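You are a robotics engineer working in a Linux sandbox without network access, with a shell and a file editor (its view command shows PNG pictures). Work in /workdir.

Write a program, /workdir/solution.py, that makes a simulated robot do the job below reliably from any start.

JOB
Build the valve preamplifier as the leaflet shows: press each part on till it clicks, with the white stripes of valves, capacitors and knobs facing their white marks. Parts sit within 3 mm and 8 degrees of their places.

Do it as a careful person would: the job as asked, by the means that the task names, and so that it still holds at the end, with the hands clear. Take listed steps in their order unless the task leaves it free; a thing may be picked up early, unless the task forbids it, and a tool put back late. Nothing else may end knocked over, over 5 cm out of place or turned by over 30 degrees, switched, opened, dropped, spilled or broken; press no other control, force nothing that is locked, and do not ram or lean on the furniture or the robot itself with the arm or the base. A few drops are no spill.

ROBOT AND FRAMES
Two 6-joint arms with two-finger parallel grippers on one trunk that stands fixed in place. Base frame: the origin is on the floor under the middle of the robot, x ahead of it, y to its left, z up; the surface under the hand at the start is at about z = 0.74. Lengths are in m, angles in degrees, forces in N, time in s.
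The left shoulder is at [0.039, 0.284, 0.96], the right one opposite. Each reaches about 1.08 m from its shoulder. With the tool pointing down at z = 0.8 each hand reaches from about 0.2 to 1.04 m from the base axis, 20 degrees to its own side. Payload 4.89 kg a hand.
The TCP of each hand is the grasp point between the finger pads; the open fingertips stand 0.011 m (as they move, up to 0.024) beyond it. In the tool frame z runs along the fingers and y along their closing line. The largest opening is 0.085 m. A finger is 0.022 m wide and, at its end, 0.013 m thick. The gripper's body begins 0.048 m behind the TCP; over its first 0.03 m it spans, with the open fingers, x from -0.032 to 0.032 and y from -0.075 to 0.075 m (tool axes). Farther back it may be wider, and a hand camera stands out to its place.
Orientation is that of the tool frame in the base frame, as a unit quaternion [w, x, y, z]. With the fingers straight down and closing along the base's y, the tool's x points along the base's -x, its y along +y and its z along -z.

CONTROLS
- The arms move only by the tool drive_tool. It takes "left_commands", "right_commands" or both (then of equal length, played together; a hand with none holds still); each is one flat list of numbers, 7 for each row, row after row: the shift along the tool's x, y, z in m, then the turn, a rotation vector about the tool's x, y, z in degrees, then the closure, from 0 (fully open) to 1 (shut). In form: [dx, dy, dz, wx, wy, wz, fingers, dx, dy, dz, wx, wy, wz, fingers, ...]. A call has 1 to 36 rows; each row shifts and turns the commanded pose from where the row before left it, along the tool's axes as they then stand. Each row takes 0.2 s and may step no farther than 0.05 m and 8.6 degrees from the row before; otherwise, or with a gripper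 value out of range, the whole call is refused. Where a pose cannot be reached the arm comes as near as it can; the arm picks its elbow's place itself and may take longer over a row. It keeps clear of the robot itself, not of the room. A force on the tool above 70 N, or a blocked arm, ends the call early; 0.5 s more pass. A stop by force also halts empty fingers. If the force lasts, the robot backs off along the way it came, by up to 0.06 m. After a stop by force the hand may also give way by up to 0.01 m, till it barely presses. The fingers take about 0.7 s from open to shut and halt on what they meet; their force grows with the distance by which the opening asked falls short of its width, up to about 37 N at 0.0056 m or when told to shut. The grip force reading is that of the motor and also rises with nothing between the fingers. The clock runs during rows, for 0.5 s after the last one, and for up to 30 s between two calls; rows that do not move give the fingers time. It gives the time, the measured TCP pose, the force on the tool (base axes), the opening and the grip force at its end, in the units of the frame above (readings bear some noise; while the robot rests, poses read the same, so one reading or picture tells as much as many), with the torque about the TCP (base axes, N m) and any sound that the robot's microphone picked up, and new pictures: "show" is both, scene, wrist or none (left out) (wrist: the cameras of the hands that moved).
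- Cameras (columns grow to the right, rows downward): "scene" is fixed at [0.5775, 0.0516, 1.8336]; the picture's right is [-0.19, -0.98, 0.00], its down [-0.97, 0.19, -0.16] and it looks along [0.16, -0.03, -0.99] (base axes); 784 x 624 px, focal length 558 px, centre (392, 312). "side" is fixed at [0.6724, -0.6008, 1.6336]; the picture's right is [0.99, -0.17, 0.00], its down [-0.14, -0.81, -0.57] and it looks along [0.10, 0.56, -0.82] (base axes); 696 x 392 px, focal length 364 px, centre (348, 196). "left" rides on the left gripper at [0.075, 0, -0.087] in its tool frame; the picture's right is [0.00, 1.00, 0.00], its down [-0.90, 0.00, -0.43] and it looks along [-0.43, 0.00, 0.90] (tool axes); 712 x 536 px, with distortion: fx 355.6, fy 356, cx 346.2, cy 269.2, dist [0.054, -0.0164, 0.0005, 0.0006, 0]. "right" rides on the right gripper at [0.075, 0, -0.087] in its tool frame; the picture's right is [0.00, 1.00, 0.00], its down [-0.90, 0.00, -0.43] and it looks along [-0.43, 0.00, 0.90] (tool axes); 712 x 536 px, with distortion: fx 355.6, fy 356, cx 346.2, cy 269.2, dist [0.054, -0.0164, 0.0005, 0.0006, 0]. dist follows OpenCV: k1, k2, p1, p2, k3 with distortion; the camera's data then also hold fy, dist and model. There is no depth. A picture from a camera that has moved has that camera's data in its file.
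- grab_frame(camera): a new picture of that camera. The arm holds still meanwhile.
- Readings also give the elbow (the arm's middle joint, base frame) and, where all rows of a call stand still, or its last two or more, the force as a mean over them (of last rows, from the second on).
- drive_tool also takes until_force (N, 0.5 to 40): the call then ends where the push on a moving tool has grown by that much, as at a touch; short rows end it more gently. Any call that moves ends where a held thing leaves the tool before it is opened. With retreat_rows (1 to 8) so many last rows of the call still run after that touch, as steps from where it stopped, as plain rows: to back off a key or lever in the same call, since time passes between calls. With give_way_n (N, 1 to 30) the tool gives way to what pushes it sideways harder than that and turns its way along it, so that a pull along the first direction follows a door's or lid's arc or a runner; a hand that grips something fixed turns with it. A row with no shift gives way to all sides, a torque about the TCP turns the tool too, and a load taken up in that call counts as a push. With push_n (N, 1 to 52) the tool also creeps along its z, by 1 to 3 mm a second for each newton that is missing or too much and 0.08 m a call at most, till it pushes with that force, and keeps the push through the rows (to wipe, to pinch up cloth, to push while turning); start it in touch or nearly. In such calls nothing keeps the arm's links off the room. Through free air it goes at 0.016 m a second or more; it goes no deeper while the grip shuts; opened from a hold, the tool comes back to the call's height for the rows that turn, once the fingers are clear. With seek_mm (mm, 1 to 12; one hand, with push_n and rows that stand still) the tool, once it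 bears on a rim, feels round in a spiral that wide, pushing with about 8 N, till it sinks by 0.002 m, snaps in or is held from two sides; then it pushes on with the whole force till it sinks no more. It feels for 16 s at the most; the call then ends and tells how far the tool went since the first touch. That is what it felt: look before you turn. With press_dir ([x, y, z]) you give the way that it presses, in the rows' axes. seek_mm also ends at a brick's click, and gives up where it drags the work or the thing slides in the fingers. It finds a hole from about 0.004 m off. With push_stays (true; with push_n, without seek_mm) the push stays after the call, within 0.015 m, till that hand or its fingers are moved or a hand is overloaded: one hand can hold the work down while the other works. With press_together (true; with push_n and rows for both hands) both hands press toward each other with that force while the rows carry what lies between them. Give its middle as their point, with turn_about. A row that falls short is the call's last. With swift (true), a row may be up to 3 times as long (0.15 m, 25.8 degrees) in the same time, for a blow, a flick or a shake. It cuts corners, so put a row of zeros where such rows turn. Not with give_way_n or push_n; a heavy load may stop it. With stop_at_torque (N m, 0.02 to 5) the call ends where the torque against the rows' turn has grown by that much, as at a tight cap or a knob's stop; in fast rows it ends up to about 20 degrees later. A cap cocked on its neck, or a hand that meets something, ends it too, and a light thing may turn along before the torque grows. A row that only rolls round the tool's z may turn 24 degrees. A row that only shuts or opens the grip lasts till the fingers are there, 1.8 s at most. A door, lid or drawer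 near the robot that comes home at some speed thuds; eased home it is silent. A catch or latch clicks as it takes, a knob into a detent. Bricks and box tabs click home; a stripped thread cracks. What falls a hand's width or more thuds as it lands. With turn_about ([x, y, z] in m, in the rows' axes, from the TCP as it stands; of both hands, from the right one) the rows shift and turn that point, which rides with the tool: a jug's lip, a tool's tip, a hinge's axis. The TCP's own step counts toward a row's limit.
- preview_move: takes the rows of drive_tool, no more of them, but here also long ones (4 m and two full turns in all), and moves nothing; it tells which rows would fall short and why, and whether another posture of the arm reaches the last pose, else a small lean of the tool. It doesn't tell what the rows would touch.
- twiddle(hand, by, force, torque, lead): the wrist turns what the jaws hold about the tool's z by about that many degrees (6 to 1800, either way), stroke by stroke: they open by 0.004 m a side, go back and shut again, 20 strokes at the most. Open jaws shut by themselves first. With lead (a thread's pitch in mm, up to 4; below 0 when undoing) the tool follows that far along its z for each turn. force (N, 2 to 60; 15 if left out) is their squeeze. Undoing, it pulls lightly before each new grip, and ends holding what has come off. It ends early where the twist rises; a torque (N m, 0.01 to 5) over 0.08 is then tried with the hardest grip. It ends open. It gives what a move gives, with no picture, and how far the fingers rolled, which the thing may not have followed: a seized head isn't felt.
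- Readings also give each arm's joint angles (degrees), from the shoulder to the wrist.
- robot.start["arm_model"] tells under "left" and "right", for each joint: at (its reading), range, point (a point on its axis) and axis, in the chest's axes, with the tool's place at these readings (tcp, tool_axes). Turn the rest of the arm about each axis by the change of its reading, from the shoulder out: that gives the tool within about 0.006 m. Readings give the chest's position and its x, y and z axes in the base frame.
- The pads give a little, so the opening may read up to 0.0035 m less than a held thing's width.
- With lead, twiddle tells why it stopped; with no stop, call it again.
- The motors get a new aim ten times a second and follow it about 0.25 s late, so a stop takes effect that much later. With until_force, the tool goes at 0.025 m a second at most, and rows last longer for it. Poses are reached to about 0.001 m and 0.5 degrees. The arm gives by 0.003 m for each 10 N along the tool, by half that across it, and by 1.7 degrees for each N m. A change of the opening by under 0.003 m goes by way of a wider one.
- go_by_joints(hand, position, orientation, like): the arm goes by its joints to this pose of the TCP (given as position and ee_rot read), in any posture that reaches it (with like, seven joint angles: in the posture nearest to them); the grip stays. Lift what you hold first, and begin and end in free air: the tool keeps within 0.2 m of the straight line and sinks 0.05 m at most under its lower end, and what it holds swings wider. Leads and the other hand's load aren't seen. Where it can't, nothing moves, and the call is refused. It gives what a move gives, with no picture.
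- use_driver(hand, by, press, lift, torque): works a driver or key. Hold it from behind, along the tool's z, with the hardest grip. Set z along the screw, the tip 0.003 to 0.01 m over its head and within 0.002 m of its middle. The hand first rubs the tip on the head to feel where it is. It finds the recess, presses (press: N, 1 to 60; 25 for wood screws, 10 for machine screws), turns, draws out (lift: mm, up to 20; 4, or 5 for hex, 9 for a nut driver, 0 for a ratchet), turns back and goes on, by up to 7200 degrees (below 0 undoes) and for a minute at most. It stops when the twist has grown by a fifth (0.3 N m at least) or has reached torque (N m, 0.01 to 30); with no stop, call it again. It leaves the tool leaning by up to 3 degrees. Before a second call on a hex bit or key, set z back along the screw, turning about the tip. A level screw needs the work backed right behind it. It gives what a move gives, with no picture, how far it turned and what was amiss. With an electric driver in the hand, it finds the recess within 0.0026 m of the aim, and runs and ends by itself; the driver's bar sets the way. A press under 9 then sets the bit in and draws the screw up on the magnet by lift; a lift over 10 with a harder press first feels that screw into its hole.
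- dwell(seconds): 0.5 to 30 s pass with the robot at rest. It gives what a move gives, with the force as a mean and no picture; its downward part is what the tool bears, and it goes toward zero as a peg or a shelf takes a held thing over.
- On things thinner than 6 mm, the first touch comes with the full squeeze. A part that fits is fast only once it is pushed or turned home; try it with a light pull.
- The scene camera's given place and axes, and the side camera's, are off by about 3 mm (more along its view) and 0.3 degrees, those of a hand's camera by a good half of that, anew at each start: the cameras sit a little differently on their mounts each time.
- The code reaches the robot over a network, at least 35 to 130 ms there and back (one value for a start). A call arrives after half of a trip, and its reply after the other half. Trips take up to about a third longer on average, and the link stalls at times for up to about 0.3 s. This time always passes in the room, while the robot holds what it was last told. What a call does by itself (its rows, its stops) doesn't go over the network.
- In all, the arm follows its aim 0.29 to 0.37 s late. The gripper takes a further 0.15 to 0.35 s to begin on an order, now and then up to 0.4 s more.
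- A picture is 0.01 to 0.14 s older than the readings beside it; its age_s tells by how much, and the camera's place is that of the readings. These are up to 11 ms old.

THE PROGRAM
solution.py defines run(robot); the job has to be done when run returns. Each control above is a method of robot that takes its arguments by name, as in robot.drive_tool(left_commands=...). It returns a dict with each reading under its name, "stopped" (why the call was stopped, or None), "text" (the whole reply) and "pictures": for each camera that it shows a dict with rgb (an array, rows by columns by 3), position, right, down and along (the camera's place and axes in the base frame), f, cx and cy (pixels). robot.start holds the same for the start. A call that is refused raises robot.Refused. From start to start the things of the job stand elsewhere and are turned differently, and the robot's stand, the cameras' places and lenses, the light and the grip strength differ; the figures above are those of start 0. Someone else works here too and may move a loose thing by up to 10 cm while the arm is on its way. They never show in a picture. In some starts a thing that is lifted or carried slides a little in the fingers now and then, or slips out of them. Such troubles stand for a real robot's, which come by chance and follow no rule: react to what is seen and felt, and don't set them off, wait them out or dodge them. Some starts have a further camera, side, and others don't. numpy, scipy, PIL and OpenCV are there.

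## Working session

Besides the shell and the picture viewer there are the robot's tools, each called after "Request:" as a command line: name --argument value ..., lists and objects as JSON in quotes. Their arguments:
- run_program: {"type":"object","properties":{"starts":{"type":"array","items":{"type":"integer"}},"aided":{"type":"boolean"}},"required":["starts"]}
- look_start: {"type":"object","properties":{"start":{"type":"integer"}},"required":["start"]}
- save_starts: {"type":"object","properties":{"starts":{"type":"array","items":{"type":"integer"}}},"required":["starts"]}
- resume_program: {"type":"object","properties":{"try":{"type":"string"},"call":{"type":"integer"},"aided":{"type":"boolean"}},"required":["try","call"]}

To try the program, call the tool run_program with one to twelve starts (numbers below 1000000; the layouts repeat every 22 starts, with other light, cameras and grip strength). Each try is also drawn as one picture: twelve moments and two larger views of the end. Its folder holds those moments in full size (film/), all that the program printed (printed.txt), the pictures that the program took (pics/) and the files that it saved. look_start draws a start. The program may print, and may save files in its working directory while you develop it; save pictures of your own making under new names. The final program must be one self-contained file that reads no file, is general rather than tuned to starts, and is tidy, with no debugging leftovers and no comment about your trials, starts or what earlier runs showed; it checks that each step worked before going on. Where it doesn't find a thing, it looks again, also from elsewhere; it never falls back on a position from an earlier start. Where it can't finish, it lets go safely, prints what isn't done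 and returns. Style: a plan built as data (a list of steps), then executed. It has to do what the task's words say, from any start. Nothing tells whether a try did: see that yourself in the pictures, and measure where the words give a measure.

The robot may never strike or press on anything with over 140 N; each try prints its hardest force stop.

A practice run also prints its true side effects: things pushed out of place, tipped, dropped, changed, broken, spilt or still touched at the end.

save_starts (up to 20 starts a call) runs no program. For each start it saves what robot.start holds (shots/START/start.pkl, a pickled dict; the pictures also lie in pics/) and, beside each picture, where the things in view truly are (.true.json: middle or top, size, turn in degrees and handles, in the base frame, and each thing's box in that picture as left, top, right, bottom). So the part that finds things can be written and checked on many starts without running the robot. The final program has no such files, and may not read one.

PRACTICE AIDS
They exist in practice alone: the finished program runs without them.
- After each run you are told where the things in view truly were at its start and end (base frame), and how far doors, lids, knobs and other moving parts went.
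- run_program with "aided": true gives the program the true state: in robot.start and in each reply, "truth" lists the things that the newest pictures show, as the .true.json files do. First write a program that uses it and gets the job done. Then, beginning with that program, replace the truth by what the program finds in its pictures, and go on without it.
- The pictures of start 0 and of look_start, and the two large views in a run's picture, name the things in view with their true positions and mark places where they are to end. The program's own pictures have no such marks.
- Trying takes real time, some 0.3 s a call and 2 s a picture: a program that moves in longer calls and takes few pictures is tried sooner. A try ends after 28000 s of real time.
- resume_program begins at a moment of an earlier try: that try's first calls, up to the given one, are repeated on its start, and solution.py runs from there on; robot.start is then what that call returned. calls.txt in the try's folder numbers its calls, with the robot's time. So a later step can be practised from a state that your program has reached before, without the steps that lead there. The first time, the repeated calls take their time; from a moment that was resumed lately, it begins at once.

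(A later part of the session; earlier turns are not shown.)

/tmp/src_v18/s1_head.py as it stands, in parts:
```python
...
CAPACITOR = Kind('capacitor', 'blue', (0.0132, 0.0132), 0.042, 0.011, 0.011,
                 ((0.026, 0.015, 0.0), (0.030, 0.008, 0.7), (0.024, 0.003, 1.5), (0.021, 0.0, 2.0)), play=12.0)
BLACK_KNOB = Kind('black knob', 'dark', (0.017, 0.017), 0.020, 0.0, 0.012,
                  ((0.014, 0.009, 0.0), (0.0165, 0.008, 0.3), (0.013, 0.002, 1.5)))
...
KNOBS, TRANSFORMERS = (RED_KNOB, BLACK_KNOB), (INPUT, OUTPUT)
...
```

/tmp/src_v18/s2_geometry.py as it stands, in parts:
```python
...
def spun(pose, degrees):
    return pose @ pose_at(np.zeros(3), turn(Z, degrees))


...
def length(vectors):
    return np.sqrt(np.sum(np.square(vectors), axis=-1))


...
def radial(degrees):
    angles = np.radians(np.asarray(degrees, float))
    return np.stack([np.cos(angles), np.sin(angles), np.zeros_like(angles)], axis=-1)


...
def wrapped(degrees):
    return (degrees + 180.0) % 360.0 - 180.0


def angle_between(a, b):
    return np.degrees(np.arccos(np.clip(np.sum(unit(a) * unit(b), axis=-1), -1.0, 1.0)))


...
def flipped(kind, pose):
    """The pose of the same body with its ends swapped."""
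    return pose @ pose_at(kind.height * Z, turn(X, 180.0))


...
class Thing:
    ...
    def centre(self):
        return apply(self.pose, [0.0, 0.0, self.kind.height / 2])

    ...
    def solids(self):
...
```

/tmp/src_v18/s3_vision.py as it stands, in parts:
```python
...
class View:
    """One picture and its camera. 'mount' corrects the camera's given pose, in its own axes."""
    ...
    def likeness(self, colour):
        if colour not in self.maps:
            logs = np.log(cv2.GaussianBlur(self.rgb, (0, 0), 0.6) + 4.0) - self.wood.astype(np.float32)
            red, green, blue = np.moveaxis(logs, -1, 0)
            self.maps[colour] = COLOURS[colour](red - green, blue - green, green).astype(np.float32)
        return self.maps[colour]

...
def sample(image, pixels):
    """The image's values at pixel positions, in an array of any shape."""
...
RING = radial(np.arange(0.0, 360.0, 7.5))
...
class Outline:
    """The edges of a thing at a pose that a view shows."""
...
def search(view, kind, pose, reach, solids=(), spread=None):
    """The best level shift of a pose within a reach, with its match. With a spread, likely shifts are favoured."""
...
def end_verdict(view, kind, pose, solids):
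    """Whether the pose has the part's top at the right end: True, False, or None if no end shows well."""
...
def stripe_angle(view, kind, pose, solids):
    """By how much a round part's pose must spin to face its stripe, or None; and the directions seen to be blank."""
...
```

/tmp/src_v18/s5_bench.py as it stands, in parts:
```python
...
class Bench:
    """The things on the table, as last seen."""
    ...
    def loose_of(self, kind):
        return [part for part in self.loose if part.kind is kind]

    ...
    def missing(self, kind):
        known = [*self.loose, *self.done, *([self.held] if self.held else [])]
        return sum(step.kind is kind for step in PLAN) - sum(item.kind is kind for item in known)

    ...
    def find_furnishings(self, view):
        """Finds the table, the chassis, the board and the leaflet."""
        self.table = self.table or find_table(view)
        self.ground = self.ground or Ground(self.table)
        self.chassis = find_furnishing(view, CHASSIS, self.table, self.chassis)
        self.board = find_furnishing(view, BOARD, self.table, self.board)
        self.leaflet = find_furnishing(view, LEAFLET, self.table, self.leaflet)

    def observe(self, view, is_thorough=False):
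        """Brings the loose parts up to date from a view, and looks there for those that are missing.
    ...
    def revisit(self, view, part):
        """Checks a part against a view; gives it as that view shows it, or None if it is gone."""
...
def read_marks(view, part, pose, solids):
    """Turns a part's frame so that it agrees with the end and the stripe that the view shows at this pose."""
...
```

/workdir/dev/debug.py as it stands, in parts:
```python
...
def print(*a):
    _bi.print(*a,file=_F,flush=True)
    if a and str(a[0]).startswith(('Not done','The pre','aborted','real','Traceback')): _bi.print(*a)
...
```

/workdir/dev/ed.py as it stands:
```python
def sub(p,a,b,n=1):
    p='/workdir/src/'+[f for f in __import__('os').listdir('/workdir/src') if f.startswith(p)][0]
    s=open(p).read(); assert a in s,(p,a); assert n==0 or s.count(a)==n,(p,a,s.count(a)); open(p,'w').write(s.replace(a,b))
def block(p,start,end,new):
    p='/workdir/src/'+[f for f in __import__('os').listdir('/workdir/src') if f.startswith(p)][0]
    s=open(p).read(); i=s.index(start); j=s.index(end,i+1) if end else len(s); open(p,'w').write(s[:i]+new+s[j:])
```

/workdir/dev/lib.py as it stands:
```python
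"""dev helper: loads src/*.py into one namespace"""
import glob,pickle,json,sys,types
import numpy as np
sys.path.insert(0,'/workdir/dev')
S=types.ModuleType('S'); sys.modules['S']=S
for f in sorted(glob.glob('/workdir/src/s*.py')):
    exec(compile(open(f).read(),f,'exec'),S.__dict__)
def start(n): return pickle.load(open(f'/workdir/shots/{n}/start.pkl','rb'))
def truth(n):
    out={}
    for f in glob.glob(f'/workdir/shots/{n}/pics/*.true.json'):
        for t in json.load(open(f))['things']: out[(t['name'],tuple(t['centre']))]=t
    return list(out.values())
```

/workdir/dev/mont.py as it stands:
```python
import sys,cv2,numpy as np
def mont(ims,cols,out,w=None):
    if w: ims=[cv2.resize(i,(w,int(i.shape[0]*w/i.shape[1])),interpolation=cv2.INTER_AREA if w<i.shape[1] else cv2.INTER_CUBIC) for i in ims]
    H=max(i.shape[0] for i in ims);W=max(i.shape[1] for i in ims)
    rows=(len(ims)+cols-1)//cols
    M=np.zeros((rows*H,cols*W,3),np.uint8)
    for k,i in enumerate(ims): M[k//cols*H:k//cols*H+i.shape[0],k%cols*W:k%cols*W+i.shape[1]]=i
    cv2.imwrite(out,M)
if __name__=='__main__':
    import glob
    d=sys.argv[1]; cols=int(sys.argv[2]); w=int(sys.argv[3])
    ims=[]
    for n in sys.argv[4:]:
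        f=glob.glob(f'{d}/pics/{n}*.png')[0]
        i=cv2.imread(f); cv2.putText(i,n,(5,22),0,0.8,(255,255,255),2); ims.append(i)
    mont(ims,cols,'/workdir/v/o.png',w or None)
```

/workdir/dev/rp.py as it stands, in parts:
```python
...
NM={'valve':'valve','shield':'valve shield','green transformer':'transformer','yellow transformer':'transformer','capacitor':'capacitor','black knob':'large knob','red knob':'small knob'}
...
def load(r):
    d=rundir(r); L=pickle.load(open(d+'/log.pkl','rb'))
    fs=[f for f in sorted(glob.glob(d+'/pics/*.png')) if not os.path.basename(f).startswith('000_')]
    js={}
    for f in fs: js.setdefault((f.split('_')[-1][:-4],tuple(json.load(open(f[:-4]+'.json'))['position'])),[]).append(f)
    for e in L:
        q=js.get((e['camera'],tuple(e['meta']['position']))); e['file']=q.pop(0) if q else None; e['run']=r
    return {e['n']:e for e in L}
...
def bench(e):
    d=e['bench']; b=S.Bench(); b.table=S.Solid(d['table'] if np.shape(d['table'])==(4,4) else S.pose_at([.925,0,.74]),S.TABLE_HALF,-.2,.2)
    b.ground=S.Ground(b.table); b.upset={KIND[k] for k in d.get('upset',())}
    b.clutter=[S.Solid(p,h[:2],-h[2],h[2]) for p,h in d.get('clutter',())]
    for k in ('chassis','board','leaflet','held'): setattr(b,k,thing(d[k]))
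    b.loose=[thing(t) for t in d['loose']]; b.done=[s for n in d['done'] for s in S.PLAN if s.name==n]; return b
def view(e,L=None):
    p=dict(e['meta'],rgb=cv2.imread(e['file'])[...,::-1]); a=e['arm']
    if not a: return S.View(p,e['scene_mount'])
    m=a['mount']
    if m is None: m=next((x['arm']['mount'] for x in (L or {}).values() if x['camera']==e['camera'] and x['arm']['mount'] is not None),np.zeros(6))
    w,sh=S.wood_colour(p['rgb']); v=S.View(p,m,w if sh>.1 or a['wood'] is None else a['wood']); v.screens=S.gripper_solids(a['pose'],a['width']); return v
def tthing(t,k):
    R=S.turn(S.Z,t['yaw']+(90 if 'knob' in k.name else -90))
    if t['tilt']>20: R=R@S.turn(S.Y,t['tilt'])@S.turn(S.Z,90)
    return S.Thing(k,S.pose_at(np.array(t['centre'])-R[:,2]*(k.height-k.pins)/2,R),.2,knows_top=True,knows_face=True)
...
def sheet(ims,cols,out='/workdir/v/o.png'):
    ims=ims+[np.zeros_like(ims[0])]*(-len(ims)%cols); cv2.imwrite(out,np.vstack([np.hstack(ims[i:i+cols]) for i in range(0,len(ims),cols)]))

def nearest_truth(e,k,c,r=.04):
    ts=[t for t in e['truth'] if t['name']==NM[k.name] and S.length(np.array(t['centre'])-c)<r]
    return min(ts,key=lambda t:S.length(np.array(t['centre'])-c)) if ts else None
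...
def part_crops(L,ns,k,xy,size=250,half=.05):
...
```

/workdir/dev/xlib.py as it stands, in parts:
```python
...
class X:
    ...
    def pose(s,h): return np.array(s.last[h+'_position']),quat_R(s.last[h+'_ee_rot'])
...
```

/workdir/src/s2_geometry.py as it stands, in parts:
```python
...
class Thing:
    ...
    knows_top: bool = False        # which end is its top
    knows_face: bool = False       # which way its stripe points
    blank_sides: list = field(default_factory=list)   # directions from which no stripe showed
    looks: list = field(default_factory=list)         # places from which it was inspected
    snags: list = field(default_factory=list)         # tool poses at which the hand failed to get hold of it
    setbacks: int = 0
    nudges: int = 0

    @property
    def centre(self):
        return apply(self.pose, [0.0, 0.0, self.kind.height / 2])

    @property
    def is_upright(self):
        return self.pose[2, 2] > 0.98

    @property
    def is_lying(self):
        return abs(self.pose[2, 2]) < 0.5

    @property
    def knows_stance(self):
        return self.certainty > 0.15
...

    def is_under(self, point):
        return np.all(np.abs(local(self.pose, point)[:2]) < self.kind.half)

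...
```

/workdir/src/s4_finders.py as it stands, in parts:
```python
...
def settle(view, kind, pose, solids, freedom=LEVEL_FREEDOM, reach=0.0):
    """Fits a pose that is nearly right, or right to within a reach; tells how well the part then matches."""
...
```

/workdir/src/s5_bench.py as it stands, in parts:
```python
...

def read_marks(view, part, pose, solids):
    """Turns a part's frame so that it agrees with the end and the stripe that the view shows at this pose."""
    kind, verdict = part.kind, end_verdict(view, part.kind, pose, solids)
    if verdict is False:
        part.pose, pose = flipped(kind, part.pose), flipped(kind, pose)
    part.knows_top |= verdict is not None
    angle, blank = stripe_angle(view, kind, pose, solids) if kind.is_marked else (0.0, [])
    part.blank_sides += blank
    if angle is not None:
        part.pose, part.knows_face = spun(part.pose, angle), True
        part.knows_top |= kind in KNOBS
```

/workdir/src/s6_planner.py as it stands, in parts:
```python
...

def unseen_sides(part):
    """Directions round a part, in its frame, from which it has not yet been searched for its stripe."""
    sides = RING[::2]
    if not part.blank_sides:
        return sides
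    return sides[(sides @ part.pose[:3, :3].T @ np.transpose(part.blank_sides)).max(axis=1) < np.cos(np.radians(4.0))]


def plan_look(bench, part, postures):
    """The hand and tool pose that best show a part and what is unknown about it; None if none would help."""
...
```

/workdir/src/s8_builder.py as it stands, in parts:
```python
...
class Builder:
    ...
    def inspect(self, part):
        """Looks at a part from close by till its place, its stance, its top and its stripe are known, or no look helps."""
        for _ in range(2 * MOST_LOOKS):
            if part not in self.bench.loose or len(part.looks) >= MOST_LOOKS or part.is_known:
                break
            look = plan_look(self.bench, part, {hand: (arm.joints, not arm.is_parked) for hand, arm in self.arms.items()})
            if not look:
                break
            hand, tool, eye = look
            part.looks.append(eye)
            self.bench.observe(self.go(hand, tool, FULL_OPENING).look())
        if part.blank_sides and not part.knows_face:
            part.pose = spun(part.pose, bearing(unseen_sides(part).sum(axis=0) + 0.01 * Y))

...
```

```bash
cd /workdir; python3 - <<'E'
import sys; sys.path.insert(0,'/workdir/dev')
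from ed import *
block('s5','def read_marks(',None,'''def read_marks(view, part, pose, solids):
    """Turns a part's frame so that it agrees with the end and the stripe that the view shows at this pose.

    The stripe stays in doubt while looks disagree about it.
    """
    kind, verdict = part.kind, end_verdict(view, part.kind, pose, solids)
    if verdict is False:
        part.pose, pose = flipped(kind, part.pose), flipped(kind, pose)
    part.knows_top |= verdict is not None
    angle, blank = stripe_angle(view, kind, pose, solids) if kind.is_marked else (0.0, [])
    part.blank_sides += blank
    if angle is not None:
        part.pose, part.knows_face = spun(part.pose, angle), not part.knows_face or abs(wrapped(angle)) < 30.0
        part.knows_top |= kind in KNOBS
    if kind is CAPACITOR and np.all(angle_between(part.unseen_sides, X) > 20.0):
        part.knows_face = False
''')
sub('s6','''def unseen_sides(part):
    """Directions round a part, in its frame, from which it has not yet been searched for its stripe."""
    sides = RING[::2]
    if not part.blank_sides:
        return sides
    return sides[(sides @ part.pose[:3, :3].T @ np.transpose(part.blank_sides)).max(axis=1) < np.cos(np.radians(4.0))]


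''','')
sub('s6','unseen_sides(part)','part.unseen_sides')
sub('s8','unseen_sides(part)','part.unseen_sides')
sub('s2','''    def is_under(self, point):''','''    @property
    def unseen_sides(self):
        """Directions round it, in its frame, from which it has not yet been searched for its stripe."""
        sides, blanks = radial(np.arange(0.0, 360.0, 15.0)), np.reshape(self.blank_sides, (-1, 3)) @ self.pose[:3, :3]
        return sides[np.all(sides @ blanks.T < np.cos(np.radians(4.0)), axis=1)]

    def is_under(self, point):''')
E
grep -n "def angle_between" -A3 src/s2*; grep -n "cost\|seen\|Setback\|prepared" runs/026_start221/log.txt | cut -c1-250 | sed -n 1,40p
dev/dv <<'E'
from rp import *
L=load((26,217)); b=bench(L[18])
for n in (18,20,24,26,37,74):
    e=L[n]; v=view(e,L); p=[p for p in b.loose_of(S.CAPACITOR) if S.length(p.centre[:2]-[.757,.247])<.04][0]
    b.revisit(v,p); print(n,p.knows_face,p.pose[:3,0].round(2),len(p.unseen_sides))
L=load((26,221))
sheet(part_crops(L,[n for n in L if L[n]['arm'] and L[n]['file']],S.BLACK_KNOB,np.array([.938,-.032]))[:14],7)
E
```

```text
68:def angle_between(a, b):
69-    return np.degrees(np.arccos(np.clip(np.sum(unit(a) * unit(b), axis=-1), -1.0, 1.0)))
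70-
71-
1:  3     6   seen 14 missing []
4: 67   212 prepared; unknown: [('capacitor[0.679, 0.144, 0.753]L', True, False), ('capacitor[0.911, 0.514, 0.753]L', True, False), ('black knob[0.935, -0.035, 0.757]L', False, False), ('valve[0.764, 0.284, 0.791]', True, False)]
5: 67   212 valve V2: black knob[0.935, -0.035, 0.757]L right tilt 105 h 2 w 34 to [0.735, -0.348, 0.757]L cost 14.3
6: 71   250 valve V2: black knob[0.938, -0.032, 0.75] right tilt 15 h 31 w 34 to [0.743, -0.355, 0.74] cost 4.6
8: 86   286 valve V2: valve[0.76, 0.469, 0.786] left tilt 15 h 50 w 30 seat cost 0.6
12:103   330 valve V1: valve[0.656, 0.004, 0.786] left tilt 0 h 50 w 30 seat cost 0.6
16:117   370 valve V3: valve[0.764, 0.284, 0.791] left tilt 15 h 50 w 30 to [0.773, -0.165, 0.751] cost 4.0
18:142   432 valve V3: valve[0.772, -0.167, 0.786] right tilt 30 h 29 w 30 to [0.753, -0.475, 0.751] cost 3.8
20:160   473 valve V3: valve[0.753, -0.474, 0.786] right tilt 15 h 50 w 30 seat cost 0.4
25:176   516 shield V2: shield[0.803, -0.261, 0.774] right tilt 15 h 62 w 44 seat cost 0.2
29:192   551 shield V1: shield[0.924, -0.327, 0.774] right tilt 30 h 73 w 44 seat cost 0.8
33:206   587 shield V3: shield[0.953, 0.069, 0.774] left tilt 15 h 62 w 44 seat cost 0.9
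37:220   628 transformer INPUT: green transformer[0.847, 0.354, 0.785] left tilt 0 h 45 w 37 seat cost 0.3
41:233   663 transformer OUTPUT: yellow transformer[0.662, 0.205, 0.78] right tilt 15 h 44 w 37 seat cost 0.3
46:251   708 left capacitor: capacitor[0.911, 0.514, 0.753]L left tilt 75 h 29 w 26 to [0.696, 0.357, 0.756] cost 7.0
48:267   758 left capacitor: capacitor[0.697, 0.357, 0.777] left tilt 0 h 35 w 26 seat cost 0.2
52:280   797 right capacitor: capacitor[0.679, 0.143, 0.753]L left tilt 135 h 4 w 26 to [0.771, 0.486, 0.753]L cost 18.0
54:299   847 right capacitor: capacitor[0.754, 0.474, 0.753]L left tilt 60 h 34 w 26 to [0.697, 0.356, 0.756] cost 5.9
56:315   879 right capacitor: capacitor[0.695, 0.358, 0.777] left tilt 0 h 35 w 26 seat cost 0.0
60:331   917 knob BASS: red knob[0.901, -0.19, 0.75] right tilt 0 h 32 w 26 seat cost 0.4
64:348   956 knob TREBLE: red knob[0.67, -0.221, 0.75] right tilt 0 h 32 w 26 seat cost 0.5
68:362   987 knob GAIN: black knob[0.672, -0.145, 0.75] left tilt 0 h 32 w 34 seat cost 0.6
73:379  1029 knob LEVEL: black knob[0.742, -0.355, 0.75] right tilt 0 h 32 w 34 seat cost 0.6
18 False [ 0.  0. -1.] 16
20 False [ 0.  0. -1.] 13
24 False [ 0.  0. -1.] 10
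26 False [ 0.  0. -1.] 10
37 False [ 0.  0. -1.] 10
74 False [ 0.  0. -1.] 10
16 look_down_on d 0.30 top True face True axis [0. 0. 1.] err [2.0, -0.0, 0.0] (88.0, 0)
45 inspect d 0.21 top False face False axis [ 1.   -0.03  0.  ] err [-6.0, 0.0, 7.0] (88.0, 0)
47 inspect d 0.21 top False face False axis [1. 0. 0.] err [-6.0, 0.0, 7.0] (88.0, 0)
49 inspect d 0.25 top True face True axis [0. 0. 1.] err [-0.0, -0.0, 0.0] (88.0, 0)
51 inspect d 0.21 top False face False axis [-0.55  0.83  0.  ] err [2.0, -3.0, 7.0] (88.0, 0)
54 inspect d 0.21 top True face True axis [0. 0. 1.] err [2.0, -1.0, 0.0] (88.0, 0)
56 inspect d 0.21 top False face False axis [-0.48  0.88  0.  ] err [4.0, -4.0, 7.0] (88.0, 0)
58 inspect d 0.25 top True face True axis [0. 0. 1.] err [1.0, -1.0, 0.0] (88.0, 0)
60 inspect d 0.21 top False face False axis [0.84 0.54 0.  ] err [-3.0, -3.0, 7.0] (88.0, 0)
69 approach d 0.21 top True face True axis [0. 0. 1.] err [-0.0, -1.0, 0.0] (88.0, 0)
71 inspect d 0.21 top True face True axis [0. 0. 1.] err [-0.0, -0.0, 0.0] (88.0, 0)
73 approach d 0.21 top True face True axis [0. 0. 1.] err [-0.0, -0.0, 0.0] (88.0, 0)
```

View /workdir/v/o.png

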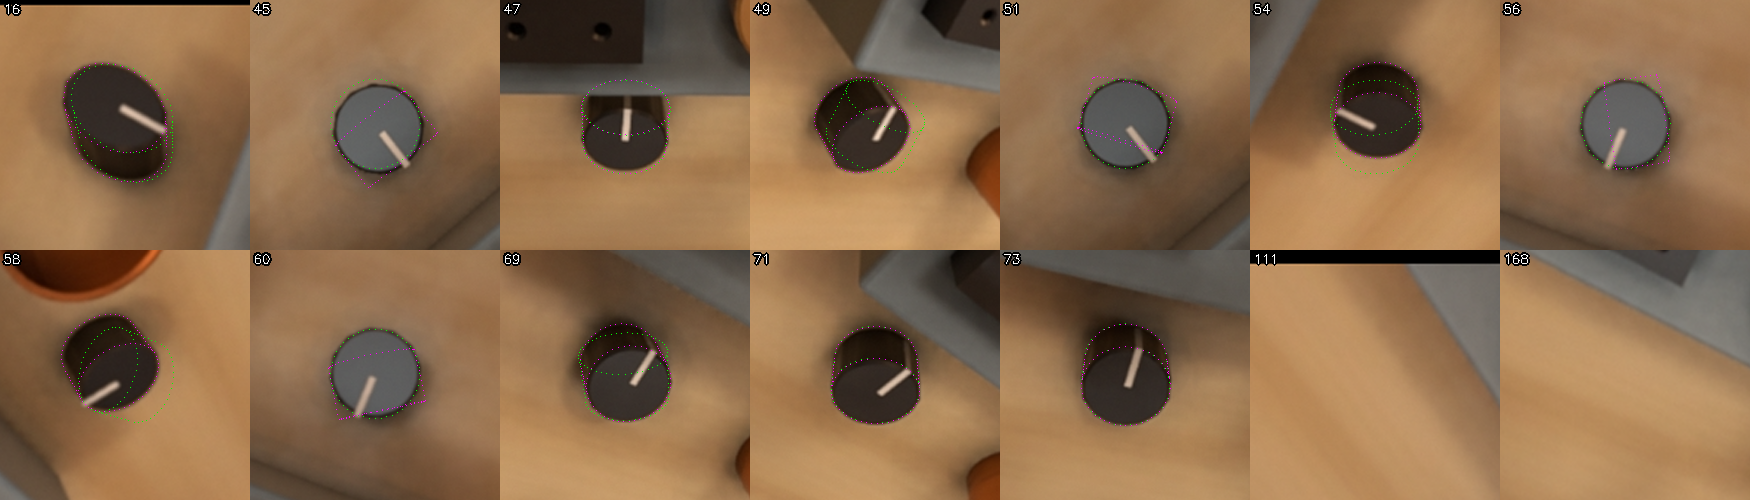

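```bash
cd /workdir; sed -n '/^def edges_of/,/^def end_verdict/p' src/s3*; sed -n '/^def resting_poses/,/^def turn_in_hand/p' src/s4*
```

```text
def edges_of(kind, eye):
    """The edges that a thing shows to an eye, in its own frame."""
    if kind is VALVE:
        return valve_edges(eye)
    if kind is BOARD:
        holes = [edge_rows([x, y, kind.height] + radius * RING[::2], cross(Z, RING[::2]), False) for x, y, radius in BOARD_HOLES]
        return np.vstack([box_edges(eye, kind.half, kind.height, 0.0, 0.008), *holes])
    if not kind.is_round:
        return box_edges(eye, kind.half, kind.height, 0.0015, 0.003 if kind.pins else 0.01)
    radius = kind.half[0]
    return np.vstack([rim_edges(eye, radius, 0.0, eye[2] < 0.0), flank_edges(eye, radius, 0.0, kind.height),
                      rim_edges(eye, radius, kind.height, eye[2] > kind.height)])


class Outline:
    """The edges of a thing at a pose that a view shows."""

    def __init__(self, view, kind, pose, solids=()):
        eye = local(pose, view.eye)
        rows = edges_of(kind, eye)
        points = apply(pose, rows[:, :3])
        seen = view.sees(points, solids)
        self.share = seen.mean()
        rows, self.points = rows[seen], points[seen]
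        self.pixels = view.project(self.points)
        tangent = unit(view.project(self.points + 1e-4 * rows[:, 3:6] @ pose[:3, :3].T) - self.pixels)
        self.normals = tangent[:, ::-1] * [1.0, -1.0]
        middle = apply(pose, [0.0, 0.0, kind.height / 2])
        self.normals *= np.where(np.sum(self.normals * (self.pixels - view.project(middle)), axis=1) < 0, -1, 1)[:, None]
        self.outer = rows[:, 6] > 0.5
        self.on_plate = (rows[self.outer, 2] < 0.002) & (eye[2] < 0.0 and kind in TRANSFORMERS)    # its dark underside shows
        self.span = 2 * min(*kind.half, 0.02) * view.scale(middle)


def match(view, kind, outline, shifts=np.zeros((1, 2))):
    """How well an outline, shifted in the picture, lies on edges and round the thing's colour (0 to 1)."""
    if outline.outer.sum() < 8:
        return np.zeros(len(shifts))
    pixels = outline.pixels + shifts[:, None]
    edge = ramp(view.edge_strength(pixels, outline.normals), 0.008, 0.05).mean(axis=1)
    offsets = np.array([-max(0.1 * outline.span, 1.2), -0.3 * outline.span, max(0.1 * outline.span, 2.0)])
    rings = pixels[:, outline.outer] + outline.normals[outline.outer] * offsets[:, None, None, None]
    own, second = sample(view.likeness(kind.colour), rings), sample(view.likeness(kind.second_colour), rings[:2])
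    if outline.on_plate.any():
        own[:2] = np.maximum(own[:2], outline.on_plate * sample(view.likeness('dark'), rings[:2]))
    inside = np.maximum(own[:2], 0.75 * second).mean(axis=(0, 2)) * ramp(own[:2].mean(axis=(0, 2)), -0.02, 0.08)
    return 0.45 * edge + 0.55 * np.maximum(inside - 0.7 * own[2].mean(axis=1), 0.0)


def strangeness(offsets, spread):
    """How many standard deviations long level offsets are."""
    return np.sqrt(np.sum((offsets[..., :2] @ np.linalg.inv(spread)) * offsets[..., :2], axis=-1))


def search(view, kind, pose, reach, solids=(), spread=None):
    """The best level shift of a pose within a reach, with its match. With a spread, likely shifts are favoured."""
    outline = Outline(view, kind, pose, solids)
    if outline.share < 0.3:
        return 0.0, pose
    middle = apply(pose, [0.0, 0.0, kind.height / 2])
    span = reach * view.scale(middle)
    shifts = square_grid(span, max(span / (7.0 if spread is None else 14.0), 1.0)).reshape(-1, 2)
    offsets = view.on_level(view.project(middle) + shifts, middle[2]) - middle
    shifts, offsets = (rows[length(offsets) < 1.5 * reach] for rows in (shifts, offsets))
    scores = match(view, kind, outline, shifts)
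    if spread is not None:
        scores -= np.minimum(0.006 * strangeness(offsets, spread) ** 2, 0.1)
    return scores.max(), shifted(pose, offsets[scores.argmax()])


LEVEL_FREEDOM = np.diag([0.005, 0.005, 0.0, 0.0, 0.0, 0.1])
FULL_FREEDOM = np.diag([0.005, 0.005, 0.004, 0.15, 0.15, 0.15])


def snap_to_edges(view, kind, pose, freedom, solids=(), ranges=(4.0, 3.0, 2.0, 1.5, 1.5)):
    """Moves a pose till its outline lies on the picture's edges.

    The columns of 'freedom' are the twists that it may make, each of a likely size.
    """
    start, pivot, amounts = pose, apply(pose, [0.0, 0.0, kind.height / 2]), np.zeros(freedom.shape[1])
    for reach in ranges:
        outline = Outline(view, kind, pose, solids)
        if len(outline.points) < 12:
            break
        offsets, normals = np.arange(-reach - 0.5, reach + 0.6, 0.25), outline.normals[:, None]
        strength = view.edge_strength(outline.pixels[:, None] + offsets[:, None] * normals, normals)
        is_peak = (strength[:, 1:-1] >= strength[:, :-2]) & (strength[:, 1:-1] > strength[:, 2:])
        merit = is_peak * np.sqrt(strength[:, 1:-1]) * np.exp(-0.5 * (offsets[1:-1] / reach) ** 2)
        peak = merit.argmax(axis=1) + 1
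        around = np.take_along_axis(strength, np.clip(peak[:, None] + np.arange(-4, 5), 0, len(offsets) - 1), axis=1)
        bulk = np.maximum(around - 0.8 * around[:, 4:5], 1e-9)
        misses = offsets[peak] + 0.25 * (bulk @ np.arange(-4, 5)) / bulk.sum(axis=1)
        trust = is_peak.any(axis=1) * ramp(around[:, 4], 0.008, 0.05) * np.where(outline.outer, 1.0, 0.5)
        motions = freedom[:3].T[:, None] + cross(freedom[3:].T[:, None], outline.points - pivot)
        jacobian = np.sum((view.project(outline.points + 0.01 * motions) - outline.pixels) * outline.normals, axis=-1).T * 100
        step = np.zeros_like(amounts)
        for _ in range(4):
            weights = trust / (1 + ((misses - jacobian @ step) / (0.3 * reach)) ** 2)
            step = np.linalg.solve(jacobian.T @ (jacobian * weights[:, None]) + np.eye(len(step)),
                                   jacobian.T @ (weights * misses) - amounts)
        amounts += step
        pose = twisted(start, freedom @ amounts, pivot)
    return match(view, kind, Outline(view, kind, pose, solids))[0], pose


# ------------------------------------------------------------------ stripes and ends

def end_verdict(view, kind, pose, solids):
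def resting_poses(kind):
    """The ways in which a part may rest with its middle over the origin, and how unlikely each is if it never fell."""
    yaws = np.arange(0.0, 180.0, 15.0)
    standing = [0.0] if kind.is_round else yaws
    poses = [(pose_at(kind.pins * Z, turn(Z, yaw)), 0.0) for yaw in standing if kind is not CAPACITOR]
    if kind.pins and kind is not VALVE:
        poses += [(pose_at(kind.height * Z, turn(Z, yaw) @ DOWNWARD), 0.12) for yaw in standing]
    for roll, yaw in itertools.product((0,) if kind.is_round else (0, 1), np.r_[yaws, yaws + 180.0] if kind is VALVE else yaws):
        rotation = turn(Z, yaw) @ turn(Y, 90.0) @ turn(Z, 90.0 * roll)
        poses.append((pose_at(kind.half[roll] * Z - rotation[:, 2] * kind.height / 2, rotation),
                      0.0 if kind is CAPACITOR else 0.1))
    return poses


def holes_of(board):
    return [apply(board.pose, [x, y, BOARD.height]) for x, y, _ in BOARD_HOLES] if board else []


def guesses_at(view, kind, pixel, slabs):
    """Poses of a part that would show at this pixel, on the table or on a slab, and how unlikely each is."""
    levels = [(None, 0.0), *((slab, slab.kind.height) for slab in slabs), *((slab, SOCKET_TOP) for slab in slabs if slab.kind is CHASSIS)]
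    guesses = []
    for (slab, level), (pose, penalty) in itertools.product(levels, resting_poses(kind)):
        middle = apply(pose, [0.0, 0.0, kind.height / 2])
        place = view.on_level(pixel, TABLE + level + middle[2])
        if [other for other in slabs if other.is_under(place)] == ([slab] if slab else []):
            guesses.append((shifted(pose, place - middle), penalty + (0.06 if slab else 0.0)))
    return guesses


def guesses_in_holes(kind, slabs):
    """For each of the board's holes, the poses of a part that stands with its pins in it."""
    holes = [hole for slab in slabs if slab.kind is BOARD and kind.pins for hole in holes_of(slab)]
    yaws = [0.0] if kind.is_round else np.arange(0.0, 180.0, 15.0)
    return [(hole + kind.height / 2 * Z, [(pose_at(hole, turn(Z, yaw)), 0.0) for yaw in yaws]) for hole in holes]


def patch_middles(view, kind, patches):
    """Middles of those patches that are about a part's size, and of the halves of the bigger ones."""
    count, labels, stats, middles = cv2.connectedComponentsWithStats(patches)
    for index in range(1, count):
        left, top, width, height, area = stats[index]
        scale = view.scale(view.on_level(middles[index], TABLE + kind.height / 2))
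        share = area / (2 * kind.half[0] * max(kind.height, 2 * kind.half[0]) * scale ** 2)
        is_cut = min(left, top, *(view.size - [left + width, top + height])) == 0
        if 0.06 < share < (1.5 if is_cut else 5.0):
            yield middles[index]
            if share > 1.0:
                pixels = np.argwhere(labels == index)[:, ::-1].astype(np.float32)
                along = (pixels - middles[index]) @ np.linalg.svd(pixels - middles[index], full_matrices=False)[2][0]
                yield from (pixels[along * side > 0.25 * along.std()].mean(axis=0) for side in (-1, 1))


def seeds_of(view, kind, free):
    """Pixels at which a part may show, by its colour. A dark part is also sought with thin shadows cut away."""
    likeness = np.maximum(view.likeness(kind.colour), (kind is BLACK_KNOB) * view.likeness(kind.second_colour))
    patches, scale, seeds = (likeness * free > 0.5).astype(np.uint8), view.scale(view.on_level(view.middle, TABLE)), []
    for operation, radius in ((cv2.MORPH_CLOSE, 0.004), (cv2.MORPH_OPEN, 0.009))[:1 + (kind.colour == 'dark')]:
        disc = cv2.getStructuringElement(cv2.MORPH_ELLIPSE, (2 * int(radius * scale) + 1,) * 2)
        patches = cv2.morphologyEx(patches, operation, disc)
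        seeds += [middle for middle in patch_middles(view, kind, patches)
                  if all(length(middle - seed) > 0.008 * scale for seed in seeds)]
    return seeds


def evenness(view, kind, pose):
    """How plain the middle of a part looks, from 0 to 1: a knob is plain, a valve's glass glitters."""
    centre = apply(pose, [0.0, 0.0, kind.height - (VALVE_GLASS if kind is VALVE else 0.0)])
    disc = square_grid(1.0, 0.125).reshape(-1, 2)
    pixels = view.project(centre) + disc[length(disc) < 1.0] * 0.0105 * view.scale(centre)
    logs = np.log(sample(view.rgb, pixels).mean(axis=1) + 15.0)
    return ramp(-np.median(np.abs(logs - np.median(logs))), -0.16, -0.07)


def settle(view, kind, pose, solids, freedom=LEVEL_FREEDOM, reach=0.0):
    """Fits a pose that is nearly right, or right to within a reach; tells how well the part then matches."""
    ranges = [pixels for pixels in (9.0, 6.0) if pixels < reach * view.scale(pose[:3, 3])] + [4.0, 3.0, 2.0, 1.5, 1.5]
    score, pose = snap_to_edges(view, kind, pose, freedom, solids, ranges)
    if kind.colour == 'dark' and pose[2, 2] > 0.98:
        score -= 0.25 * abs(evenness(view, kind, pose) - (kind is BLACK_KNOB))
    return score, pose


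def is_same_stance(kind, first, second):
    """Whether two poses put a part's body alike, but for its place on the level."""
    rise = apply(first, kind.height / 2 * Z)[2] - apply(second, kind.height / 2 * Z)[2]
    agreement = first[:3, 2] @ second[:3, 2]
    agreement = agreement if kind is VALVE else abs(agreement) * (kind.is_round or abs(first[:3, 0] @ second[:3, 0]))
    return abs(rise) < 0.008 and agreement > 0.9


def best_fits(view, kind, guesses, reach, solids, count):
    """The guesses that match best, each of another stance, fitted to the view: (match, unlikeliness, pose)."""
    tries, fits = [(*search(view, kind, pose, reach, solids), penalty) for pose, penalty in guesses], []
    for score, pose, penalty in sorted(tries, key=lambda item: item[2] - item[0]):
        if score > 0.3 and len(fits) < count and not any(is_same_stance(kind, pose, other) for *_, other in fits):
            score, pose = settle(view, kind, pose, solids, reach=0.005)
            fits.append((score, penalty, pose))
    return fits


def find_parts(view, kind, free, slabs, solids, odds):
    """Parts of one kind where the picture is free, in poses no more unlikely than 'odds': (match, kind, pose)."""
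    groups = [(guesses_at(view, kind, pixel, slabs), 1.1 * kind.half[0]) for pixel in seeds_of(view, kind, free)]
    groups += [(guesses, 0.008) for middle, guesses in guesses_in_holes(kind, slabs)
               if sample(free, view.project(middle)) > 0.5 and view.sees(middle[None])[0]]
    found = []
    for guesses, reach in groups:
        for score, penalty, pose in best_fits(view, kind, [guess for guess in guesses if guess[1] <= odds], reach, solids, 3):
            hidden = 1.0 - Outline(view, kind, pose, solids).share
            found.append((score - penalty - 0.5 * max(hidden - 0.15, 0.0), kind, pose))
    return found


def likeliest_stance(view, part, slabs, solids, has_fallen):
    """Weighs a part's fitted pose against the other ways in which it could rest there.

    Gives the best one's match and pose, and its lead over the next.
    """
    kind, pixel, scale = part.kind, view.project(part.centre), view.scale(part.centre)
    near = cv2.circle(np.zeros_like(view.usable), tuple(pixel.round().astype(int).tolist()), int(0.065 * scale), 1.0, -1)
    seeds = [seed for seed in seeds_of(view, kind, near)[:1] if 0.006 < length(seed - pixel) / scale < 0.035]
    guesses = [guess for place in (pixel, *seeds) for guess in guesses_at(view, kind, place, slabs)]
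    for middle, poses in guesses_in_holes(kind, slabs):
        guesses += poses if length(view.project(middle) - pixel) < 0.015 * scale else []
    guesses = [(pose, 0.0 if has_fallen else penalty) for pose, penalty in guesses]
    own = min([penalty for pose, penalty in guesses if is_same_stance(kind, pose, part.pose)], default=0.0)
    if kind.is_round and part.is_upright:
        guesses = [guess for guess in guesses if not is_same_stance(kind, guess[0], part.pose)]
    fits = []
    for score, penalty, pose in [(settle(view, kind, part.pose, solids)[0], own - 0.03, part.pose),
                                 *best_fits(view, kind, guesses, 0.012, solids, 4)]:
        is_wrong_way_up = kind.pins and abs(pose[2, 2]) > 0.9 and end_verdict(view, kind, pose, solids) is False
        fits.append((score - penalty - (0.2 if is_wrong_way_up else 0.0), score, pose))
    merit, score, pose = max(fits, key=lambda fit: fit[0])
    return score, pose, merit - max([fit[0] for fit in fits if not is_same_stance(kind, fit[2], pose)], default=0.0)


def propped_poses(kind):
    """The ways in which a part may lie with an end or a long edge propped up, with its middle at the origin."""
    slants = list(itertools.product((-20.0, 20.0), (0.0,) if kind.is_round else (0.0, 90.0)))
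    slants += [(0.0, roll) for roll in (30.0, 60.0, 120.0, 150.0) if not kind.is_round]
    return [pose_at(np.zeros(3), turn(Z, yaw) @ turn(Y, 90.0 + pitch) @ turn(Z, roll)) @ pose_at(-kind.height / 2 * Z)
            for (pitch, roll), yaw in itertools.product(slants, np.arange(0.0, 360.0 if kind is VALVE else 180.0, 15.0))]


def grounded(view, kind, pose, level):
    """The pose moved along the line of sight till the part's lowest point lies on a level."""
    part = Thing(kind, pose)
    rise = level - part.skin()[:, 2].min()
    return shifted(pose, view.on_level(view.project(part.centre), part.centre[2] + rise) - part.centre)


def leaning_fit(view, part, solids, props):
    """The best match of a part that leans on one of the props, about where it seems to be, and that pose."""
    kind, skin, poses = part.kind, part.skin(), [part.pose]
    lowest = skin[:, 2].min()
    props = [prop for prop in props if prop.distance(skin).min() < 0.02 and prop.corners()[:, 2].max() > lowest + 0.006]
    if props and not (kind.is_round and part.is_upright):
        guesses = [(grounded(view, kind, shifted(pose, part.centre), lowest), 0.0) for pose in propped_poses(kind)]
        poses += [pose for *_, pose in best_fits(view, kind, guesses, 0.012, solids, 3)]
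    best = 0.0, part.pose
    for pose in poses if props else ():
        score, pose = settle(view, kind, pose, solids, FULL_FREEDOM, 0.005)
        leaning = Thing(kind, grounded(view, kind, pose, lowest))
        gap = min(prop.distance(leaning.skin(0.004)).min() for prop in props)
        if score > best[0] and abs(gap) < 0.004 and not leaning.is_upright:
            best = score, leaning.pose
    return best


def turn_in_hand(view, kind, pose):
```

```bash
cd /workdir; cat > dev/t_grey.py <<'E'
"""close looks at upright black knobs: does the belief survive?"""
from rp import *
import sys
k=S.BLACK_KNOB; n_all=0
dirs=[os.path.dirname(d) for d in sorted(glob.glob('/workdir/runs/0*/pics'))]
dirs=[d for d in dirs if os.path.exists(d+'/log.pkl') and int(os.path.basename(d)[:3])>=18]
for d in dirs[int(sys.argv[1])::2]:
    r=(int(os.path.basename(d)[:3]),int(d.split('start')[1])); L=load(r)
    for n,e in L.items():
        if not e['arm'] or not e['file'] or e['arm']['mount'] is None or 'line_up' in e['by']: continue
        b=bench(e); v=None
        for p in b.loose_of(k):
            t=nearest_truth(e,k,p.centre,.02)
            if not t or S.length(p.centre-e['meta']['position'])>S.CLOSE: continue
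            steep=S.angle_between(np.array(e['meta']['position'])-p.centre,S.Z)
            if steep>22 and t['tilt']<20: continue
            v=v or view(e,L)
            if b.held and e['arm']['load'] is not None: v.screens+=S.Thing(b.held.kind,e['arm']['pose']@e['arm']['load']).solids()
            if S.Outline(v,k,p.pose,b.solids(p,b.board)).share<.8: continue
            if t['tilt']<20: p.pose=tthing(t,k).pose
            p.certainty=0.; sol=b.solids(p,b.board); own=S.settle(v,k,S.search(v,k,p.pose,.004,sol)[1],sol)[0]; sh=b.revisit(v,p); n_all+=1
            if sh is None or p.is_upright!=(t['tilt']<20) or own<.75: print(r,n,'steep %.0f'%steep,'tilt',t['tilt'],'own %.2f'%own,'LOST' if sh is None else 'up' if p.is_upright else 'LYING','cert %.2f'%p.certainty)
print(n_all)
E
(dev/dv t_grey.py 0 > /tmp/a.txt & dev/dv t_grey.py 1 > /tmp/b.txt; wait; cat /tmp/a.txt /tmp/b.txt)
```

```text
(18, 154) 47 steep 5 tilt 0 own 0.69 up cert 0.13
(18, 156) 50 steep 4 tilt 0 own 0.53 LYING cert 0.00
(18, 160) 37 steep 5 tilt 0 own 0.57 LYING cert 0.00
(18, 162) 162 steep 19 tilt 0 own 0.68 up cert 0.27
(18, 162) 254 steep 8 tilt 0 own 0.62 up cert 0.22
(18, 164) 43 steep 4 tilt 0 own 0.53 LYING cert 0.01
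(19, 163) 47 steep 4 tilt 0 own 0.58 up cert 0.04
(19, 163) 51 steep 4 tilt 0 own 0.71 up cert 0.13
(19, 163) 347 steep 12 tilt 0 own 0.55 LYING cert 0.04
(22, 165) 45 steep 5 tilt 0 own 0.69 up cert 0.17
(22, 165) 84 steep 12 tilt 0 own 0.58 up cert 0.22
(22, 169) 50 steep 4 tilt 0 own 0.53 LYING cert 0.01
(22, 169) 55 steep 5 tilt 0 own 0.72 up cert 0.13
(22, 176) 55 steep 4 tilt 0 own 0.53 LYING cert 0.00
(24, 193) 44 steep 5 tilt 0 own 0.74 up cert 0.19
(24, 197) 428 steep 4 tilt 0 own 0.55 LYING cert 0.01
(26, 213) 50 steep 4 tilt 0 own 0.53 LYING cert 0.02
(26, 215) 44 steep 5 tilt 0 own 0.74 up cert 0.21
(26, 215) 333 steep 19 tilt 0 own 0.74 up cert 0.23
(26, 219) 275 steep 5 tilt 0 own 0.62 up cert 0.03
(26, 221) 45 steep 4 tilt 0 own 0.55 LYING cert 0.03
(26, 221) 51 steep 5 tilt 0 own 0.48 LYING cert 0.00
(26, 221) 56 steep 4 tilt 0 own 0.51 LYING cert 0.03
(26, 221) 60 steep 4 tilt 0 own 0.50 LYING cert 0.02
116
(18, 157) 45 steep 4 tilt 0 own 0.74 up cert 0.22
(18, 161) 50 steep 8 tilt 0 own 0.57 LYING cert 0.00
(18, 163) 47 steep 5 tilt 0 own 0.60 up cert 0.02
(18, 163) 299 steep 12 tilt 0 own 0.55 LYING cert 0.04
(18, 175) 251 steep 5 tilt 0 own 0.48 LYING cert 0.02
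(19, 157) 34 steep 4 tilt 0 own 0.71 up cert 0.10
(19, 157) 45 steep 4 tilt 0 own 0.71 up cert 0.14
(19, 175) 355 steep 5 tilt 0 own 0.55 LYING cert 0.01
(22, 170) 140 steep 20 tilt 0 own 0.68 up cert 0.21
(22, 172) 333 steep 17 tilt 0 own 0.69 up cert 0.20
(22, 177) 40 steep 5 tilt 0 own 0.54 LYING cert 0.00
(24, 190) 46 steep 5 tilt 0 own 0.54 LYING cert 0.00
(24, 196) 50 steep 4 tilt 0 own 0.53 LYING cert 0.07
(24, 198) 45 steep 4 tilt 0 own 0.53 LYING cert 0.02
(24, 198) 49 steep 5 tilt 0 own 0.53 up cert 0.01
(24, 198) 53 steep 5 tilt 0 own 0.53 LYING cert 0.01
(24, 198) 57 steep 5 tilt 0 own 0.53 LYING cert 0.01
(26, 214) 168 steep 20 tilt 0 own 0.65 up cert 0.26
(26, 220) 51 steep 4 tilt 0 own 0.57 up cert 0.03
109
```

```bash
cd /workdir; cat dev/t_parts.py; ls shots | wc -l; cat > dev/t_scene.py <<'E'
"""the first overview of every run and saved start: parts found against the truth"""
from rp import *
import sys
out=[]
def cases():
    for d in sorted(glob.glob('/workdir/runs/0*/log.pkl')):
        d=os.path.dirname(d)
        if not os.path.exists(d+'/pics') or int(os.path.basename(d)[:3])<18: continue
        e=next(iter(load((int(os.path.basename(d)[:3]),int(d.split('start')[1]))).values()))
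        if e['truth'] and e['file']: yield os.path.basename(d),dict(e['meta'],rgb=cv2.imread(e['file'])[...,::-1]),e['truth']
    for n in sorted(os.listdir('/workdir/shots'),key=int): yield n,start(n)['pictures']['scene'],truth(n)
for i,(name,pic,T) in enumerate(cases()):
    if i%2!=int(sys.argv[1]): continue
    b=S.Bench(); v=S.View(pic); b.find_furnishings(v)
    if not b.chassis: continue
    b.observe(v,is_thorough=True)
    bad=[(p.kind.name,p.centre.round(3).tolist(),p.is_upright) for p in b.loose if not any(t['name']==NM[p.kind.name] and S.length(p.centre-t['centre'])<.025 and (t['tilt']<20)==p.is_upright for t in T)]
    print(name,len(b.loose),[k.name for k in S.KINDS if b.missing(k)>0],bad,flush=True)
E
(dev/dv t_scene.py 0 > /tmp/sa0.txt & dev/dv t_scene.py 1 > /tmp/sa1.txt; wait; cat /tmp/sa?.txt | wc -l)
```

```text
from t_big import *
import sys
NAME={S.VALVE:'valve',S.SHIELD:'valve shield',S.INPUT:'transformer',S.OUTPUT:'transformer',S.CAPACITOR:'capacitor',S.BLACK_KNOB:'large knob',S.RED_KNOB:'small knob'}
def both(n):
    out={}
    for m in (n%22,n%22+22):
        if m<40:
            for t in truth(m):
                if not any(t['name']==o['name'] and np.abs(np.array(t['centre'])-o['centre']).max()<.004 for o in out.values()): out[(t['name'],tuple(t['centre']))]=t
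    return list(out.values())
if __name__=='__main__':
  for n in map(int,sys.argv[1:]):
    s=start(n); v=scene_view(s); t0=time.time()
    b=S.Bench(); b.find_furnishings(v); b.observe(v)
    T=[t for t in both(n) if t['name'] in NAME.values()]; line=[]; used=[]
    for th in b.loose:
        k=th.kind; t=min(T,key=lambda t:np.hypot(*(np.array(t['centre'][:2])-th.centre[:2])))
        d=np.hypot(*(np.array(t['centre'][:2])-th.centre[:2]))
        ok=t['name']==NAME[k] and d<.018 and (t['tilt']<20)==th.is_upright and abs(t['centre'][2]+(.005 if k.pins and t['tilt']<20 else 0)-th.centre[2])<.004
        if ok: used.append(t)
        else: line.append('BAD %s %s %s'%(k.name,th.centre.round(2),(t['name'],t['tilt'],t['centre'][2]) if d<.025 else ''))
    for t in T:
        if t not in used and S.sample(v.usable,v.project(np.array(t['centre'])+S.radial([0,90,180,270])*.015)).min()>.5: line.append('MISS %s %s'%(t['name'],t['centre']))
    if line or not b.leaflet: print(n,len(b.loose),len(T),bool(b.leaflet),' | '.join(line),round(time.time()-t0))
    im=s['pictures']['scene']['rgb'][...,::-1].copy(); im=cv2.resize(im,None,fx=2,fy=2,interpolation=cv2.INTER_CUBIC)
    for t in b.loose+[b.leaflet]:
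        if t: draw(im,v,t,(255,0,255) if t.kind is S.VALVE else (0,255,0),2)
    cv2.imwrite(f'/tmp/det{n}.png',im)
40
Still running in the background as job /tmp/bash_jobs.1000/699e7df9d8c2 (pid 6954).
```

```bash
cd /workdir; sleep 120; cat /tmp/sa?.txt | wc -l; cat /tmp/bash_jobs.1000/699e7df9d8c2/rc; grep -v "14 \[\] \[\]" /tmp/sa?.txt -h | cut -c1-220
```

```text
92
0
018_start156 14 [] [('black knob', [0.845, -0.131, 0.75], np.True_), ('shield', [0.59, 0.168, 0.762], np.False_)]
6 14 [] [('black knob', [0.741, -0.432, 0.75], np.True_)]
16 13 ['black knob'] [('valve', [0.638, 0.092, 0.786], np.True_)]
30 14 [] [('black knob', [0.649, 0.148, 0.75], np.True_)]
36 14 [] [('black knob', [0.737, -0.189, 0.757], np.False_)]
5 13 ['valve'] []
9 12 ['yellow transformer', 'black knob'] []
11 12 ['red knob', 'shield'] []
15 14 [] [('shield', [0.688, -0.004, 0.774], np.True_)]
23 14 [] [('valve', [0.695, 0.135, 0.786], np.True_)]
25 13 ['capacitor'] []
31 13 ['black knob'] []
33 12 ['capacitor', 'black knob'] []
```

```bash
cd /workdir; cp src/s3_vision.py /tmp/s3_before_glare.py; python3 - <<'E'
import sys; sys.path.insert(0,'/workdir/dev')
from ed import *
sub('s3','''        self.span = 2 * min(''','''        self.may_glare = kind is BLACK_KNOB and pose[2, 2] > 0.98 and angle_between(view.eye - middle, Z) < 15.0
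        self.span = 2 * min(''')
sub('s3','''    own, second = sample(view.likeness(kind.colour), rings), sample(view.likeness(kind.second_colour), rings[:2])
''','''    own, second = (sample(view.likeness(colour), rings) for colour in (kind.colour, kind.second_colour))
    if outline.may_glare:
        own[:2] = np.maximum(own[:2], 0.75 * (second[:2] - second[2]))
''')
sub('s3','0.75 * second).mean','0.75 * second[:2]).mean')
E
cat > /tmp/job.sh <<'E'
cd /workdir
dev/dv t_grey.py $1 > /tmp/g$1.txt; dev/dv t_scene.py $1 > /tmp/sb$1.txt
E
(bash /tmp/job.sh 0 & bash /tmp/job.sh 1; wait; cat /tmp/g?.txt; diff <(cat /tmp/sa?.txt) <(cat /tmp/sb?.txt))
```

```text
Still running in the background as job /tmp/bash_jobs.1000/d8787b67605f (pid 7116).
```

```bash
cut -c1-200 /tmp/bash_jobs.1000/d8787b67605f/stdout
```

```text
(18, 162) 162 steep 19 tilt 0 own 0.68 up cert 0.27
(18, 162) 254 steep 8 tilt 0 own 0.62 up cert 0.22
(19, 163) 347 steep 12 tilt 0 own 0.55 LYING cert 0.04
(22, 165) 45 steep 5 tilt 0 own 0.69 up cert 0.17
(22, 165) 84 steep 12 tilt 0 own 0.58 up cert 0.22
(24, 193) 44 steep 5 tilt 0 own 0.74 up cert 0.19
(24, 197) 428 steep 4 tilt 0 own 0.55 LYING cert 0.01
(26, 215) 44 steep 5 tilt 0 own 0.74 up cert 0.21
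(26, 215) 333 steep 19 tilt 0 own 0.74 up cert 0.23
(26, 219) 275 steep 5 tilt 0 own 0.62 up cert 0.03
116
(18, 163) 299 steep 12 tilt 0 own 0.55 LYING cert 0.04
(18, 175) 251 steep 5 tilt 0 own 0.48 LYING cert 0.02
(19, 157) 34 steep 4 tilt 0 own 0.71 up cert 0.10
(19, 175) 355 steep 5 tilt 0 own 0.55 LYING cert 0.01
(22, 170) 140 steep 20 tilt 0 own 0.68 up cert 0.21
(22, 172) 333 steep 17 tilt 0 own 0.69 up cert 0.20
(26, 214) 168 steep 20 tilt 0 own 0.65 up cert 0.26
109
```

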